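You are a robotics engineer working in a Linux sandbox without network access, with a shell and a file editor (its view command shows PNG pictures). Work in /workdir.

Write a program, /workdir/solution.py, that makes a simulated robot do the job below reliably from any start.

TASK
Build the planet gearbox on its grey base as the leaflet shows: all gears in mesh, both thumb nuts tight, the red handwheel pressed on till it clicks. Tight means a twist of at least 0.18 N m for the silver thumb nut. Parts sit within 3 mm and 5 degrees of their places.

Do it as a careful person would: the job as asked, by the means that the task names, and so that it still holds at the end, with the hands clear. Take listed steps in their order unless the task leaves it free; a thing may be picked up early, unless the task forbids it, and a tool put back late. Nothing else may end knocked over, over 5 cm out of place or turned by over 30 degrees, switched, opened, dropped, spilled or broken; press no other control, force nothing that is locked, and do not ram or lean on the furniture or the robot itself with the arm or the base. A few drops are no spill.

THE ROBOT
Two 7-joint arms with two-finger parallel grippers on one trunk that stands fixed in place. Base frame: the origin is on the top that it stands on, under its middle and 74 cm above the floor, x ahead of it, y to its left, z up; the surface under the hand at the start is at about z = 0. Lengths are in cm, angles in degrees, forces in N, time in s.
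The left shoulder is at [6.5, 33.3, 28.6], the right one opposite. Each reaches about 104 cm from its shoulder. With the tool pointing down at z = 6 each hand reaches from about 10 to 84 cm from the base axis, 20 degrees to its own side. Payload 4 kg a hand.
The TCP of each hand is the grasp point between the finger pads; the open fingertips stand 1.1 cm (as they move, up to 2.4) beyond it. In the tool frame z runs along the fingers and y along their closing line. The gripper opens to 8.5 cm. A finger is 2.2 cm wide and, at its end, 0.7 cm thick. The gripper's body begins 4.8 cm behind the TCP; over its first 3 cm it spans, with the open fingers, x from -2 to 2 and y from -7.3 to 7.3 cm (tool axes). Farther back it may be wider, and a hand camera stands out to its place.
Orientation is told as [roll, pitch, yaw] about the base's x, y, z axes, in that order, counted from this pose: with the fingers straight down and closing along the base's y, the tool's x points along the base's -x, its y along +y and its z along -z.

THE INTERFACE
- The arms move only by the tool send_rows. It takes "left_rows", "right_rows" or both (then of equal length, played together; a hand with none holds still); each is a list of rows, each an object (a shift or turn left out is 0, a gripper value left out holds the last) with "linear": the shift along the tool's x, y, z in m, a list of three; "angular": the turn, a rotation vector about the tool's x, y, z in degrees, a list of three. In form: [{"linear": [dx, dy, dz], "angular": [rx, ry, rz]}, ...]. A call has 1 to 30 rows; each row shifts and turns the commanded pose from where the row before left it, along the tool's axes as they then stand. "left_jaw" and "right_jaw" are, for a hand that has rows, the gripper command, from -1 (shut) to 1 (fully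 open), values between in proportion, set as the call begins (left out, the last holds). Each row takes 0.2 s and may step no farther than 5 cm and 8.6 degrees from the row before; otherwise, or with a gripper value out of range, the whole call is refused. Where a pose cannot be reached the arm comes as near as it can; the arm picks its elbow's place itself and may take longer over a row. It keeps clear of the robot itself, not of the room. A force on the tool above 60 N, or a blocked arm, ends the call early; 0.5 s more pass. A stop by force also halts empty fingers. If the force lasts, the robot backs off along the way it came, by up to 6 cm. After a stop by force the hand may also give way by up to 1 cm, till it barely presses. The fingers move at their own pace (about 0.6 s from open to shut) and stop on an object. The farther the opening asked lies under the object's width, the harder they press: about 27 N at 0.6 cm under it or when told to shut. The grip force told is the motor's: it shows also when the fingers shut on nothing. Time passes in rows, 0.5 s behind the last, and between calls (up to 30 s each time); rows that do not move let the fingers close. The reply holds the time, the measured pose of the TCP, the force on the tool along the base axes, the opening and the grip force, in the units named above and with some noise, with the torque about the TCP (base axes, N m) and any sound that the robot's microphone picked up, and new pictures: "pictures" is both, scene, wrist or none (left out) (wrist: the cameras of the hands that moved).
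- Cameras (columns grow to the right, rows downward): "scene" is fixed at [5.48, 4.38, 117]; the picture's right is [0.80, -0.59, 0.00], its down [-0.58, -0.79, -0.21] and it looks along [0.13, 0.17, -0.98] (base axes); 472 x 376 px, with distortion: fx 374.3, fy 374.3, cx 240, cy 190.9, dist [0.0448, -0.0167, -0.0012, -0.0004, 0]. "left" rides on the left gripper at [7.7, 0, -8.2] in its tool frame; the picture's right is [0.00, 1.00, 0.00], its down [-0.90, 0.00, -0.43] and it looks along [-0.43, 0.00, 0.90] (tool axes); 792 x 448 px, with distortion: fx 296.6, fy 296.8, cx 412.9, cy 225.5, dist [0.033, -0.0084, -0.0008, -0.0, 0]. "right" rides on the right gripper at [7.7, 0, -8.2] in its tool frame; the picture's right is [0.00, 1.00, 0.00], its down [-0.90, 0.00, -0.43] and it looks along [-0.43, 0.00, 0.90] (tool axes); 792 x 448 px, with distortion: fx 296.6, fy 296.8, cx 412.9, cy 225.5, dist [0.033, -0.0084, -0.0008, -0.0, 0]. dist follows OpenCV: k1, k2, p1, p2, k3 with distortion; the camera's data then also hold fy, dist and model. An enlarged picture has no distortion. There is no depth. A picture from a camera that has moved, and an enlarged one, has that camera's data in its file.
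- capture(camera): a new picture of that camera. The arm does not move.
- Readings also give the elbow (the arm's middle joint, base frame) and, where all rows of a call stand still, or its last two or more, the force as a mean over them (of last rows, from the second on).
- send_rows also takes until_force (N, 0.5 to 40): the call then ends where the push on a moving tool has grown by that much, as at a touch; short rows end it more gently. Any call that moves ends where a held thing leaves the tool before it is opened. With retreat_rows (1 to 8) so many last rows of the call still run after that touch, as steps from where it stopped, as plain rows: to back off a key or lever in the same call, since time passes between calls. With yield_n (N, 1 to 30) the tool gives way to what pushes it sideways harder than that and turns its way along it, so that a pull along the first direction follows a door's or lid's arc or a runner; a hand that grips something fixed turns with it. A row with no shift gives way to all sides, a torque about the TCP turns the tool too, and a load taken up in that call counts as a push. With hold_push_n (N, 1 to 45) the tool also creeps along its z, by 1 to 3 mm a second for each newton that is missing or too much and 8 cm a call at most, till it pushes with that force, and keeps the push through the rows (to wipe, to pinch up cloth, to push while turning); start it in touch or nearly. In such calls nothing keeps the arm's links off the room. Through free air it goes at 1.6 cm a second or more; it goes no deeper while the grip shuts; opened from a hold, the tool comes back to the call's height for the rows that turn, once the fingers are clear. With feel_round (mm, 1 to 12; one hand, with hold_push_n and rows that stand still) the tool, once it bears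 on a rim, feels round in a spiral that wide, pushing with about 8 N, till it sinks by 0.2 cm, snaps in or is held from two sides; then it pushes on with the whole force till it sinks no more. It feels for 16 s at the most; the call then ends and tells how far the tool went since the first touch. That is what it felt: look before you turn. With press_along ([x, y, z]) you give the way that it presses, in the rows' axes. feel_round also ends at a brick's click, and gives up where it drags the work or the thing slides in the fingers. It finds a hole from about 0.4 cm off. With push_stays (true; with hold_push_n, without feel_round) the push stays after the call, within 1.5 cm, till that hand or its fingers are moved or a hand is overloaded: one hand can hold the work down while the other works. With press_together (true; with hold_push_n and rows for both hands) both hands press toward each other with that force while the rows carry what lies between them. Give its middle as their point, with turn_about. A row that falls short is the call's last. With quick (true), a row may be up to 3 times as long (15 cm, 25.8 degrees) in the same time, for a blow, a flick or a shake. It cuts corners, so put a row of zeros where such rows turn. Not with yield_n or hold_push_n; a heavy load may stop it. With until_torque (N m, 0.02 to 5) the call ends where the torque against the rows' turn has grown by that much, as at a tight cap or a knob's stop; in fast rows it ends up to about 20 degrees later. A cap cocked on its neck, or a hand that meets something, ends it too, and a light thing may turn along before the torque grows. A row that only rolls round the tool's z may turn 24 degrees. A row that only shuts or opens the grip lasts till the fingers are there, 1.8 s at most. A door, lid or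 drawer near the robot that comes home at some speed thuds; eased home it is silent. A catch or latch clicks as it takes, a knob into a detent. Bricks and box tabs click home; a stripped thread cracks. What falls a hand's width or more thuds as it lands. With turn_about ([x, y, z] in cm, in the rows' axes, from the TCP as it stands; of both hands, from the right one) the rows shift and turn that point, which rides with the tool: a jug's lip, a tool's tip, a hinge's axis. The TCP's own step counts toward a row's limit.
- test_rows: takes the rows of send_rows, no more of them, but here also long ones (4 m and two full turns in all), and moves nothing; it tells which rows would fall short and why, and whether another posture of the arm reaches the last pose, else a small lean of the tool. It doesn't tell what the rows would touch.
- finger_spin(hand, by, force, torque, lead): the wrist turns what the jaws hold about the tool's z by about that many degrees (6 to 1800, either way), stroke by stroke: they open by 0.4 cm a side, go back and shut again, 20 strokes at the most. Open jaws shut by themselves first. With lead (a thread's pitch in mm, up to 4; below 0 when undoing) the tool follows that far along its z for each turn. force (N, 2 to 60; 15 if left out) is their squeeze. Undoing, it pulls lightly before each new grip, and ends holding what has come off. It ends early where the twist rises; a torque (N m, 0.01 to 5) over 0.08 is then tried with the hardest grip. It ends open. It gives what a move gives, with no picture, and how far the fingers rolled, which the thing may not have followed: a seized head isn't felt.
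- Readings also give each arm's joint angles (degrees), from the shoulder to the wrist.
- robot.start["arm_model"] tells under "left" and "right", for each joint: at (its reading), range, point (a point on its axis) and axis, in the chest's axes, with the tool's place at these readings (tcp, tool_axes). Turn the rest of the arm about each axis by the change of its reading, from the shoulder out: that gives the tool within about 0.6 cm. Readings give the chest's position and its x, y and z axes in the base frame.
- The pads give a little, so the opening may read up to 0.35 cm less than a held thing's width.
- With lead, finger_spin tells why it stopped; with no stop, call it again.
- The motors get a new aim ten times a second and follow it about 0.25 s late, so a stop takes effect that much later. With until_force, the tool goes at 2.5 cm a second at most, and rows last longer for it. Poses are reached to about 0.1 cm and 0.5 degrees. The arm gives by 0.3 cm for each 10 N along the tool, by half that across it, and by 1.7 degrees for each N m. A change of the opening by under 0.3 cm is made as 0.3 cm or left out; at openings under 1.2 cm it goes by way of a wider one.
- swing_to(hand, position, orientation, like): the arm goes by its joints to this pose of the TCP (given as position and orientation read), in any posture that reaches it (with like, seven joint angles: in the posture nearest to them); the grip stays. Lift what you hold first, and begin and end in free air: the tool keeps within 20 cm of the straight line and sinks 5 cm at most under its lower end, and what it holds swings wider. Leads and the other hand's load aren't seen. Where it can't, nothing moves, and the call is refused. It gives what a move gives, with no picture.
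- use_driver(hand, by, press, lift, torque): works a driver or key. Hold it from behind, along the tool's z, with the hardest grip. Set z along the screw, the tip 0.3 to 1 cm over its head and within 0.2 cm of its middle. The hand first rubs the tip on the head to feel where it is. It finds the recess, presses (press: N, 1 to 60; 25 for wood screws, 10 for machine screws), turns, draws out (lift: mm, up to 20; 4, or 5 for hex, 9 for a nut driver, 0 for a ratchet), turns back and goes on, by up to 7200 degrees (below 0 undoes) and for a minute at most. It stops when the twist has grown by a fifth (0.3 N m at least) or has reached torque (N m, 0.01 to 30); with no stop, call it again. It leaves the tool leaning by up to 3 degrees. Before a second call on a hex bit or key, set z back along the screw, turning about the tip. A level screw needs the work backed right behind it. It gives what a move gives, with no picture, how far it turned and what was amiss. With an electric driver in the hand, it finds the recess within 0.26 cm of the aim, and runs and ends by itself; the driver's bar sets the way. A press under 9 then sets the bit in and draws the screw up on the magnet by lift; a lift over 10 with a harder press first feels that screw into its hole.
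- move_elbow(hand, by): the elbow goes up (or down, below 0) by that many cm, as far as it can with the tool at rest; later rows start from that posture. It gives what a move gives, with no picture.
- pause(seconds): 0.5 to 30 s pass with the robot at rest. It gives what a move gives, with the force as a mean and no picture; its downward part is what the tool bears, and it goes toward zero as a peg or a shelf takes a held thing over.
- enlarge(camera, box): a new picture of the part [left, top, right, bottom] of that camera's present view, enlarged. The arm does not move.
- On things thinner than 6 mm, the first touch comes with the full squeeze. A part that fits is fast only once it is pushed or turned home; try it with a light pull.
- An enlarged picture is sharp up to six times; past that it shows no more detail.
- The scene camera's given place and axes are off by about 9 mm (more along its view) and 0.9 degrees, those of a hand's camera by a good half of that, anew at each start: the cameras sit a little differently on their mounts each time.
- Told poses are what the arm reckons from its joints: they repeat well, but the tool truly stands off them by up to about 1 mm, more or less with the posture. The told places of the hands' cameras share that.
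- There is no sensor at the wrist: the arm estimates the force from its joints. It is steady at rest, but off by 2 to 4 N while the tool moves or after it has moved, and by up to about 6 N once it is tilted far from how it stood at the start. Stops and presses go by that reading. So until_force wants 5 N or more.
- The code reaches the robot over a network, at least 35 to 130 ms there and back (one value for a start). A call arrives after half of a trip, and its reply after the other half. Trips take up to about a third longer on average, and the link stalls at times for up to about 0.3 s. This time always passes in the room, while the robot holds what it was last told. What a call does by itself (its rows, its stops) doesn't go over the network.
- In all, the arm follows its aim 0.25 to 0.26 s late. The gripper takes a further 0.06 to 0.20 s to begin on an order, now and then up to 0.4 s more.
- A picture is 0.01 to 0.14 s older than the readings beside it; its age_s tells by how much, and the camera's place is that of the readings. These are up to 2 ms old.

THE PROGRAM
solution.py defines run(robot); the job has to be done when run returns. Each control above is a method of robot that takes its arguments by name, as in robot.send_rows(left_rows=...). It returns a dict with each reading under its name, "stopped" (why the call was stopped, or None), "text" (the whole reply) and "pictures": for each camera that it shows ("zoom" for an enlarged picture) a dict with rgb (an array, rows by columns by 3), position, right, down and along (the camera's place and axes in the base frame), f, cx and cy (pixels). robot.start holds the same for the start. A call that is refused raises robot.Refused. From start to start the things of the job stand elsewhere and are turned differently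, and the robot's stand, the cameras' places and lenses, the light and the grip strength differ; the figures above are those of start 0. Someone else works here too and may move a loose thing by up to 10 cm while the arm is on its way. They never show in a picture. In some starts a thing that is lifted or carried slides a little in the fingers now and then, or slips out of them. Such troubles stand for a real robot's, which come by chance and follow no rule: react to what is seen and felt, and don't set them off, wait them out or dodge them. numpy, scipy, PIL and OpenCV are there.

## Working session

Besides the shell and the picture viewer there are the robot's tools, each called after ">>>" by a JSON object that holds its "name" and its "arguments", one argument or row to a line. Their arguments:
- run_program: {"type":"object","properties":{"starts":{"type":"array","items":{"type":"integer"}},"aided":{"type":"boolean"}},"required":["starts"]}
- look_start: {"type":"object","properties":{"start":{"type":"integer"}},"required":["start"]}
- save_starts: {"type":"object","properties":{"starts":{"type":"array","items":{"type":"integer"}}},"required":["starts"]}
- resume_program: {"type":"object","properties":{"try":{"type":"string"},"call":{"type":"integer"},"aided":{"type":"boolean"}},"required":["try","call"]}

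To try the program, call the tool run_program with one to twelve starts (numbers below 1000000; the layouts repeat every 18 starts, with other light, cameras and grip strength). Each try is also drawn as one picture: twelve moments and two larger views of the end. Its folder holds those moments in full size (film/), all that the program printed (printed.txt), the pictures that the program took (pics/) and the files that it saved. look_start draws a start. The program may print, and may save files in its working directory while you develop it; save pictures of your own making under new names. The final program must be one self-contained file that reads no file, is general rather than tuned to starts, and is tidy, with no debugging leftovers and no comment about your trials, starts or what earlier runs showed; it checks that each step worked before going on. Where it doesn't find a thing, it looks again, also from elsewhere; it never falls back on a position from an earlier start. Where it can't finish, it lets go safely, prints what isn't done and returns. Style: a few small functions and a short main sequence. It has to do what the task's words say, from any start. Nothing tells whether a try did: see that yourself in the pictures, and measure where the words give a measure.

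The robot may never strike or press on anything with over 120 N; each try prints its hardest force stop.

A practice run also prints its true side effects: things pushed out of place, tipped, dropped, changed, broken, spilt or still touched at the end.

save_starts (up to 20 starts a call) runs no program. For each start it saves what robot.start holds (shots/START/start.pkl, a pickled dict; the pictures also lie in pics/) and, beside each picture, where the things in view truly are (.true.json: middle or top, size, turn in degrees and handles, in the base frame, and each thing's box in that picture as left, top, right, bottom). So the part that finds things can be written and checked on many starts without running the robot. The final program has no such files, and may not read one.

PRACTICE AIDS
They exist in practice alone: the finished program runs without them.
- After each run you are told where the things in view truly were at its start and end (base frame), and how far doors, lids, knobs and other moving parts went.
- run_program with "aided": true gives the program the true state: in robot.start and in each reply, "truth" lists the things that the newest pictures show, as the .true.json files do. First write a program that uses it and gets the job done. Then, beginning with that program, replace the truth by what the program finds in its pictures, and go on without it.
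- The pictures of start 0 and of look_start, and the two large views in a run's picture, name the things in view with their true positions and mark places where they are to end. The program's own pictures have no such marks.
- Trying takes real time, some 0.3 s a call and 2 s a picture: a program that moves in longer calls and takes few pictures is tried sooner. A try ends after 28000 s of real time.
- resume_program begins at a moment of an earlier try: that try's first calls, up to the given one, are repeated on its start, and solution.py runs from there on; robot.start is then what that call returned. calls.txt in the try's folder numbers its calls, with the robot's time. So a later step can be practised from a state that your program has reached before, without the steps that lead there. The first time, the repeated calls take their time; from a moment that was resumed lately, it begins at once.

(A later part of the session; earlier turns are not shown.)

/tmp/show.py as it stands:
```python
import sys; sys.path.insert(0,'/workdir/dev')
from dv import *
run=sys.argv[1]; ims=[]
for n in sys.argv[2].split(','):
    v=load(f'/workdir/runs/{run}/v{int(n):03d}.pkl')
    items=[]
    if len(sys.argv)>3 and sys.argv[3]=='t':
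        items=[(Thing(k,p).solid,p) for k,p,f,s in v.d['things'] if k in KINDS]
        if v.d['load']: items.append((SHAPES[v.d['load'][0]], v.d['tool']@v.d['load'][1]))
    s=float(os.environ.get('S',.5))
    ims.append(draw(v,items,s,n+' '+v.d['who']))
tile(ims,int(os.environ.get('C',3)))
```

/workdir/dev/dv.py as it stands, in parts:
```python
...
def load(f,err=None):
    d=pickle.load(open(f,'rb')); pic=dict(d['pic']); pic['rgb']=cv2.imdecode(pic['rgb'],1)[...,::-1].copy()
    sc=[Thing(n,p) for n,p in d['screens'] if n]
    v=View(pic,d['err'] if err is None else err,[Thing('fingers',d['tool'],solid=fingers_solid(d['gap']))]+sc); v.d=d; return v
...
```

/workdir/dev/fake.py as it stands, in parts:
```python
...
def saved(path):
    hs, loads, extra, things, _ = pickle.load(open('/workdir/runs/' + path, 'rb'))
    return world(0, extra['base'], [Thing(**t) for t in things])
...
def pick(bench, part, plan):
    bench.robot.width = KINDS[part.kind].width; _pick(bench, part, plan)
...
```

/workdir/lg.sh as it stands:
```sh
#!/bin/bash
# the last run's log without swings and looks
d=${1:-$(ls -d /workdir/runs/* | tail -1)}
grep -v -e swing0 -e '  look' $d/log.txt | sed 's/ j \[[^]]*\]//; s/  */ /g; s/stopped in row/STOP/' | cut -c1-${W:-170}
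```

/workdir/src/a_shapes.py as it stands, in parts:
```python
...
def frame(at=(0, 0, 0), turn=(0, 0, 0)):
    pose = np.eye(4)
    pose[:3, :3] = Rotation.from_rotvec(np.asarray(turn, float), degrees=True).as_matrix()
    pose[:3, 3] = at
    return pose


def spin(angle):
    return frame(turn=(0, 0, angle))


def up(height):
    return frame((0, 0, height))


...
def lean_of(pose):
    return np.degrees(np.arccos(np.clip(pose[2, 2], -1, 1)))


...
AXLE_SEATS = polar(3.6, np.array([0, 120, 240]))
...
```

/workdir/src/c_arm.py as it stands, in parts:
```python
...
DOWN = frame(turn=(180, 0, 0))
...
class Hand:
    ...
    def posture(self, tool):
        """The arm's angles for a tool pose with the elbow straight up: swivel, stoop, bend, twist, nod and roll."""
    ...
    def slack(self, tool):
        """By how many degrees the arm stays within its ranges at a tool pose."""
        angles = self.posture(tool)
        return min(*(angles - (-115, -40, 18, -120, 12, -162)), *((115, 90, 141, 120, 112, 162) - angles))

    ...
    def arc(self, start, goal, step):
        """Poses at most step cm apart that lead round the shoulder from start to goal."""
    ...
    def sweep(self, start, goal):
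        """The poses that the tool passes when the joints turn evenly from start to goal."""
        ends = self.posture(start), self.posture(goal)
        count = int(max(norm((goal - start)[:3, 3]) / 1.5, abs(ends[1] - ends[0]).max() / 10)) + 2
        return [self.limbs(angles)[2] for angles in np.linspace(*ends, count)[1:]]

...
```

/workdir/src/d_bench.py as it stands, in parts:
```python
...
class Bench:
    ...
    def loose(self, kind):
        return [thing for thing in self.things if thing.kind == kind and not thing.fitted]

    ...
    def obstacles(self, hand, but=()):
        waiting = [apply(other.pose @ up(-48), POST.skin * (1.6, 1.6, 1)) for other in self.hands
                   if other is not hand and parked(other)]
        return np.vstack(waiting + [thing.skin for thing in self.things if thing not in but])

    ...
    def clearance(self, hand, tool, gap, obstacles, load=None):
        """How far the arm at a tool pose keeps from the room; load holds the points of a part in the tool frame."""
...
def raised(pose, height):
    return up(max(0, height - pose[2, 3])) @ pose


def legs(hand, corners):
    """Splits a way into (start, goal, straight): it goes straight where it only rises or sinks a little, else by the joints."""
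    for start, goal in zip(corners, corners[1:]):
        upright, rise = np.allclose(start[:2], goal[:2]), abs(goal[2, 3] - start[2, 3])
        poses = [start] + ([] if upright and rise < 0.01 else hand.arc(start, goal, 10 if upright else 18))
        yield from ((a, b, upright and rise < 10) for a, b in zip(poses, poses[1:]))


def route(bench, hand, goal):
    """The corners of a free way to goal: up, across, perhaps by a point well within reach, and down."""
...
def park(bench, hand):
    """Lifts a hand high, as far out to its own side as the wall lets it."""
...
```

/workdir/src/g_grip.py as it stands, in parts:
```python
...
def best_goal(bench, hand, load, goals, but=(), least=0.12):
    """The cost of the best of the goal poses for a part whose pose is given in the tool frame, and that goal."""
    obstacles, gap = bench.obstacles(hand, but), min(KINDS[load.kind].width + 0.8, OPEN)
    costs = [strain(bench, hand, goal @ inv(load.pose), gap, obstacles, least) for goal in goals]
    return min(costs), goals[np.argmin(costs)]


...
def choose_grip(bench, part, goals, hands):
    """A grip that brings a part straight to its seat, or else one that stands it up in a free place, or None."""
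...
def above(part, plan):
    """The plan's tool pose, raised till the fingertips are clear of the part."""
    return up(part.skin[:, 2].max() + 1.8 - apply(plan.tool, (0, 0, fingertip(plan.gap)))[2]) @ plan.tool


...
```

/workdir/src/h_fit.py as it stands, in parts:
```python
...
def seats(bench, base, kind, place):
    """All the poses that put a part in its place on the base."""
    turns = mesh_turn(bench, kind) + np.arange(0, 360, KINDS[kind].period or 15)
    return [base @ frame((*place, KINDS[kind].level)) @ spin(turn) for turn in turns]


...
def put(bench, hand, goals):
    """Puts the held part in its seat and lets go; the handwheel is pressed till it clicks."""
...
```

```bash
cd /workdir && ./lg.sh runs/022_start7 | sed -n '/===== 6/,$p' | grep -e '^ #' -e LOAD| head -12 | tail -8 | cut -c1-120; cat > /tmp/t10.py <<'E'
import sys; sys.path.insert(0,'/workdir/dev')
from fake import *
b=saved('022_start7/s_5.pkl'); h=b.hands[0]
park(b,b.hands[1])
p=b.loose('planet')[0]; goals=seats(b,b.base,'planet',AXLE_SEATS[2])
plan=choose_grip(b,p,goals,b.hands); print(p.middle,plan.hand.name,h.posture(plan.tool))
pick(b,p,plan)
c,g=best_goal(b,h,h.load,goals); goal=up(5.6)@g@inv(h.load.pose)
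print(h.posture(goal),route(b,h,goal) is not None)
def explain(h,corners,load):
    for a,bb,st in legs(h,corners):
        for pose in (h.arc(a,bb,1.5) if st else h.sweep(a,bb)):
            r=min((round(b.clearance(h,pose,h.gap,t.skin,load),1),t.kind) for t in b.things)
            if r[0]<.8 or h.slack(pose)<-3: print('  ',pose[:3,3],h.posture(pose).round(),r,round(b.clearance(h,pose,h.gap,np.zeros((0,3)),load),1),round(h.slack(pose))); break
for H in (10,19,31):
    print(H); explain(h,[h.pose,raised(h.pose,H),raised(goal,H)],h.load.skin)
print('=== 8')
b=saved('022_start8/s_2.pkl'); h=b.hands[0]; park(b,b.hands[1])
p=b.loose('sun')[0]; goals=seats(b,b.base,'sun',(0,0))
for hs in ([b.hands[0]],[b.hands[1]]):
    plan=choose_grip(b,p,goals,hs); print(plan and (plan.hand.name,plan.hand.posture(plan.tool),plan.cost,plan.direct,lean_of(plan.tool@DOWN)))
plan=choose_grip(b,p,goals,b.hands); goal=above(p,plan)
for H in (10,19,31):
    print(H); explain(h,[raised(h.pose,H),raised(goal,H),goal],None)
E
python3 /tmp/t10.py | sed 's/np.float64//g' | cut -c1-150
```

```text
 #626 1108.1 l send_6 {'until_force': 10} [6.75, 52.5, 4.53] [-0.2, -23.8, -36.4] F [-0.35, -0.76, -0.83] g 3.64 0.0 
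 #627 1109.7 l send_5 {'until_force': 10} [6.81, 52.64, 3.97] [-0.1, -24.1, -36.1] F [-0.75, -1.25, -0.77] g 3.64 0.1 
 #628 1111.3 l send_4 {'left_jaw': -1.0} [6.81, 52.65, 3.97] [-0.1, -24.1, -36.1] F [-0.78, -0.99, -0.72] g 2.04 25.2 
 #629 1112.9 l send_5 [6.82, 52.59, 5.95] [-0.1, -24.1, -36.1] F [-1.66, -1.13, -1.77] g 2.04 26.1 
LOAD planet [0.78 0.07 3.94] change [ 0. 0.16 -0.06] [ 0. -0. 2.16] 0.81
 #632 1119.4 l send_7 {'until_force': 20} [6.81, 52.58, 9.9] [-0.1, -24.1, -36.1] F [-1.06, -1.86, -0.89] g 2.04 26.2 
 #633 1122.4 l send_8 {'until_force': 20} [6.79, 52.6, 13.95] [-0.1, -24.1, -36.1] F [-0.62, -0.5, -1.75] g 2.04 25.7 
 #634 1125.3 l send_8 {'until_force': 20} [6.78, 52.66, 17.98] [-0.1, -24.1, -36.1] F [-0.71, -1.0, -1.82] g 2.04 25.9 
[ 7.48 52.05  1.17] left [ 63.98  34.71 135.55  23.12  32.67   9.39]
[-52.56  36.5  100.46  12.9   64.75  22.09] True
10
   [37.2  21.84 10.94] [-31.  34. 107.  14.  61.  21.] ((0.4), 'base') 3.0 34
19
31
=== 8
('left', array([-89.09,  41.91,  94.84,  -0.01,  43.24, -51.41]), (30.88693383884074), True, (0.011176805995403504))
('right', array([ 71.51,  30.05, 136.26,  12.77,  37.2 ,   7.39]), (57.15473765671413), True, (24.010796129451467))
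10
19
31
```

```bash
cd /workdir && sed -n '/===== 3/,$p' runs/022_start8/log.txt | head -22 | sed 's/F \[[^]]*\]//' | cut -c1-150; echo; sed -n '/===== 11/,$p' runs/022_start5/log.txt | grep -v -e swing0 | head -48 | tail -42 | sed 's/ j \[[^]]*\]//; s/  */ /g' | cut -c1-170
```

```text
===== 3 sun gear cpu 154 wall 603
    #473 797.5 l send_4 {'left_jaw': -0.34} [27.73, 3.89, 10.3] [0.1, -12.3, 120.5]  g 2.76 0.0 j [53, 32, -2, 107, 2, 53, 4]  
    #474 799.7 l swing0  [17.92, -3.03, 13.04] [-0.1, -0.2, 108.4]  g 2.76 0.1 j [70, 24, -2, 114, 1, 43, -1]  
    #475 802.3 l swing0  [13.35, -10.2, 13.11] [-0.1, -0.3, 64.3]  g 2.76 0.1 j [79, 30, -1, 103, 1, 48, 34]  
    #476 804.8 l swing0  [6.82, -16.69, 13.04] [0.1, -0.1, 20.2]  g 2.76 0.2 j [87, 36, -2, 91, 2, 54, 69]  
  look v115 left look_at [  6.79 -16.66   3.24] 10.685050422736339
TROUBLE the left hand has no free way
    #479 809.3 l send_8 {'until_force': 20} [6.79, -16.68, 17.07] [0.1, -0.1, 20.2]  g 2.76 0.2 j [87, 33, -3, 88, 2, 60, 69]  
    #480 811.0 l send_4 {'left_jaw': -0.34} [6.79, -16.68, 17.07] [0.1, -0.1, 20.2]  g 2.76 0.1 j [87, 33, -3, 88, 2, 60, 69]  
    #481 811.9 l swing0  [6.78, -16.7, 15.99] [0.1, -0.1, 20.2]  g 2.76 0.1 j [87, 34, -3, 89, 2, 58, 69]  
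    #482 813.3 l send_4  [6.81, -16.58, 13.02] [0.0, -0.1, 19.7]  g 2.76 0.1 j [87, 36, -4, 91, 3, 53, 69]  
  look v116 left look_at [  6.79 -16.66   3.24] 10.685050422736339
TROUBLE the left hand has no free way
    #485 817.9 l send_8 {'until_force': 20} [6.81, -16.58, 17.12] [-0.1, -0.1, 19.7]  g 2.76 0.0 j [86, 32, -4, 88, 3, 59, 69]  
    #486 819.6 l send_4 {'left_jaw': -0.34} [6.82, -16.58, 17.1] [-0.1, -0.1, 19.7]  g 2.76 0.1 j [86, 33, -4, 88, 3, 59, 69]  
    #487 820.7 l swing0  [6.77, -16.71, 13.04] [0.0, -0.1, 19.7]  g 2.76 0.2 j [87, 36, -3, 91, 2, 53, 70]  
  look v117 left look_at [  6.79 -16.66   3.24] 10.685050422736339
TROUBLE the left hand has no free way
    #490 825.2 l send_8 {'until_force': 20} [6.79, -16.65, 17.13] [-0.1, -0.1, 19.7]  g 2.76 0.1 j [87, 33, -3, 88, 2, 59, 70]  
    #491 826.9 l send_4 {'left_jaw': -0.34} [6.79, -16.64, 17.12] [-0.1, -0.1, 19.7]  g 2.76 0.1 j [87, 33, -3, 88, 2, 59, 70]  
    #492 828.0 l swing0  [6.83, -16.62, 13.01] [0.0, -0.1, 19.7]  g 2.76 0.0 j [87, 36, -4, 91, 3, 53, 69]  
  look v118 left look_at [  6.79 -16.66   3.24] 10.685050422736339

PLAN bush right [-56.11 36.95 127.7 -0.06 39.35 -0.04] 24 4.2 82 True
 #780 1416.5 r send_4 {'right_jaw': -0.01} [17.71, -50.4, 5.54] [-0.1, -24.1, 123.2] F [-1.07, 0.12, 1.14] g 4.24 0.0 
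 #781 1417.8 r send_4 [17.71, -50.41, 8.03] [-0.1, -24.1, 123.2] F [-1.99, 0.53, 1.94] g 4.24 0.1 
 #783 1420.0 r send_4 [17.67, -50.49, 5.48] [-0.1, -24.1, 124.0] F [-0.97, -0.21, 2.37] g 4.24 0.0 
 #784 1421.5 r send_5 {'until_force': 10} [17.72, -50.5, 4.19] [0.4, -23.9, 123.8] F [-1.45, 0.36, 1.72] g 4.24 0.1 
 #785 1422.9 r send_4 {'until_force': 10} [17.66, -50.47, 3.59] [-0.1, -24.0, 124.0] F [-0.15, -0.44, 2.13] g 4.24 0.1 
 #786 1424.7 r send_4 {'right_jaw': -1.0} [17.67, -50.48, 3.59] [-0.1, -24.0, 124.0] F [-0.11, -0.55, 2.18] g 2.6 44.8 
 #787 1426.2 r send_5 [17.71, -50.45, 5.6] [-0.1, -24.0, 124.0] F [-0.28, 0.44, 1.81] g 2.6 44.7 
 look v165 right check_load [ 17.24 -49.7 2.79] 5.106444913401814
LOAD bush [0.68 0. 3.75] change [0. 0.03 0.05] [ 0. -0. -0.] 0.09
SLID change [ 0.69 -0.01 -1.85] [ 0. 34.81 -0. ] 0.22
 #790 1429.2 r send_8 [17.69, -50.42, 5.94] [-0.1, -24.0, 124.0] F [-0.6, 1.1, 1.1] g 0.0 25.9 stopped in row 1 (right hand): the held thing left the tool; the commanded 
TROUBLE the right hand was stopped on its way
 #791 1431.7 r send_8 {'until_force': 20} [17.71, -50.42, 9.95] [-0.1, -24.0, 124.0] F [-2.28, -0.08, -0.06] g 0.0 26.2 
 #792 1433.5 r send_4 {'right_jaw': -0.2} [17.71, -50.42, 9.95] [-0.1, -24.0, 124.0] F [-2.28, -0.1, -0.09] g 3.4 0.0 
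 #793 1435.8 r send_9 [17.67, -50.43, 14.95] [-0.1, -24.0, 124.0] F [-1.52, -0.28, 1.56] g 3.4 0.0 
 look v166 right look_over [ 17.54 -49.08 0.02] 28
 look v167 right look_over [ 19.31 -52.63 1.2 ] 6.8830561417522675
 stances bush 0.72 bush 61 0.96
SEEN bush [ 19.07 -52.55 0.97] 61 0.96
 #799 1445.6 r send_4 {'right_jaw': -0.01} [17.5, -49.08, 23.98] [0.1, 0.0, 120.0] F [-1.18, 0.48, -0.19] g 4.2 0.1 
 look v168 right look_at [ 19.07 -52.55 0.97] 6.106444913401814
 #805 1458.1 r send_4 [21.09, -53.08, 6.09] [16.1, 35.1, 8.0] F [-2.15, -0.85, 1.05] g 4.2 0.0 
 look v169 right look_at [ 19.07 -52.55 0.97] 6.106444913401814
 stances bush 0.61 bush 61 0.96
MEASURE bush [ 19.13 -52.61 1.18] 61.4 0.96 moved [ 0.06 -0.06 0.21] 1
PLAN bush right [-38.21 47.81 111.04 -14.15 58.81 150.46] 39 4.2 57 False
 #808 1464.3 r send_4 {'right_jaw': -0.01} [21.09, -53.08, 6.1] [16.1, 35.1, 7.9] F [-2.15, -0.82, 1.15] g 4.2 0.1 
 #809 1465.7 r send_4 [21.11, -53.08, 7.98] [16.1, 35.1, 7.9] F [-1.71, 0.33, 0.25] g 4.2 0.0 
 #811 1467.8 r send_4 [21.12, -53.18, 6.28] [16.1, 35.9, 7.9] F [-3.25, -0.57, 2.54] g 4.2 0.1 
 #812 1469.8 r send_7 {'until_force': 10} [21.15, -53.19, 3.89] [16.3, 35.3, 8.1] F [-2.01, -0.64, 1.23] g 4.2 0.0 
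 #813 1471.2 r send_4 {'until_force': 10} [21.12, -53.18, 3.36] [16.3, 35.3, 8.1] F [-1.24, -1.38, 1.59] g 4.2 0.1 
 #814 1472.9 r send_4 {'right_jaw': -1.0} [21.12, -53.18, 3.36] [16.3, 35.3, 8.1] F [-1.46, -1.41, 1.98] g 0.0 36.0 
 #815 1474.7 r send_4 {'right_jaw': -0.01} [21.12, -53.18, 3.36] [16.3, 35.3, 8.1] F [-1.63, -1.42, 1.9] g 4.24 0.0 
TROUBLE the fingers did not get the bush
 #816 1477.2 r send_7 {'until_force': 20} [21.16, -53.1, 7.36] [16.3, 35.3, 8.1] F [-2.59, -1.11, 0.43] g 4.28 0.0 
 look v170 right look_over [ 21.06 -52.45 0.02] 24
 look v171 right look_over [ 15.19 -54.07 1.2 ] 6.8830561417522675
 stances bush 0.7 bush 62 0.93
SEEN bush [ 15.43 -54.16 1.16] 62 0.93
TROUBLE no bush is to be found where it can be gripped
 #822 1488.0 r send_8 {'until_force': 20} [21.03, -52.38, 24.05] [0.0, -0.1, -19.8] F [0.34, 0.23, -0.47] g 4.24 0.0 
```

```bash
cd /workdir && S=.75 C=2 python3 /tmp/show.py 022_start5 164,165,169,171 t; cat >> /tmp/t10.py <<'E'
print('---- from side view')
h.readings.update(b.robot.put('left',frame((6.82,-16.69,13.04))@spin(20.2)@DOWN@spin(180))); h.readings['left_finger_gap']=2.76
print(h.posture(h.pose),h.posture(goal),goal[:3,3],b.clearance(h,goal,2.76,b.obstacles(h)))
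for H in (10,19,31):
    print(H); explain(h,[h.pose,raised(h.pose,H),raised(goal,H),goal],None)
E
python3 /tmp/t10.py | sed -n '/----/,$p' | sed 's/np.float64//g' | cut -c1-150
```

```text
---- from side view
[-89.07  35.59  91.14   0.    53.27  70.73] [-89.09  37.56  92.68  -0.01  49.75 -51.41] [  6.79 -16.66  10.67] 1.316240844583823
10
   [  6.81 -16.69  12.31] [-89.  36.  92.  -0.  52.  33.] ((-0.1), 'post') 3.0 26
19
   [  6.81 -16.68  19.  ] [-89.  31.  86.  -0.  62.  33.] ((-0.1), 'post') 3.0 26
31
   [  6.81 -16.68  31.  ] [-89.  26.  72.  -0.  82.  33.] ((-0.1), 'post') 3.0 26
```

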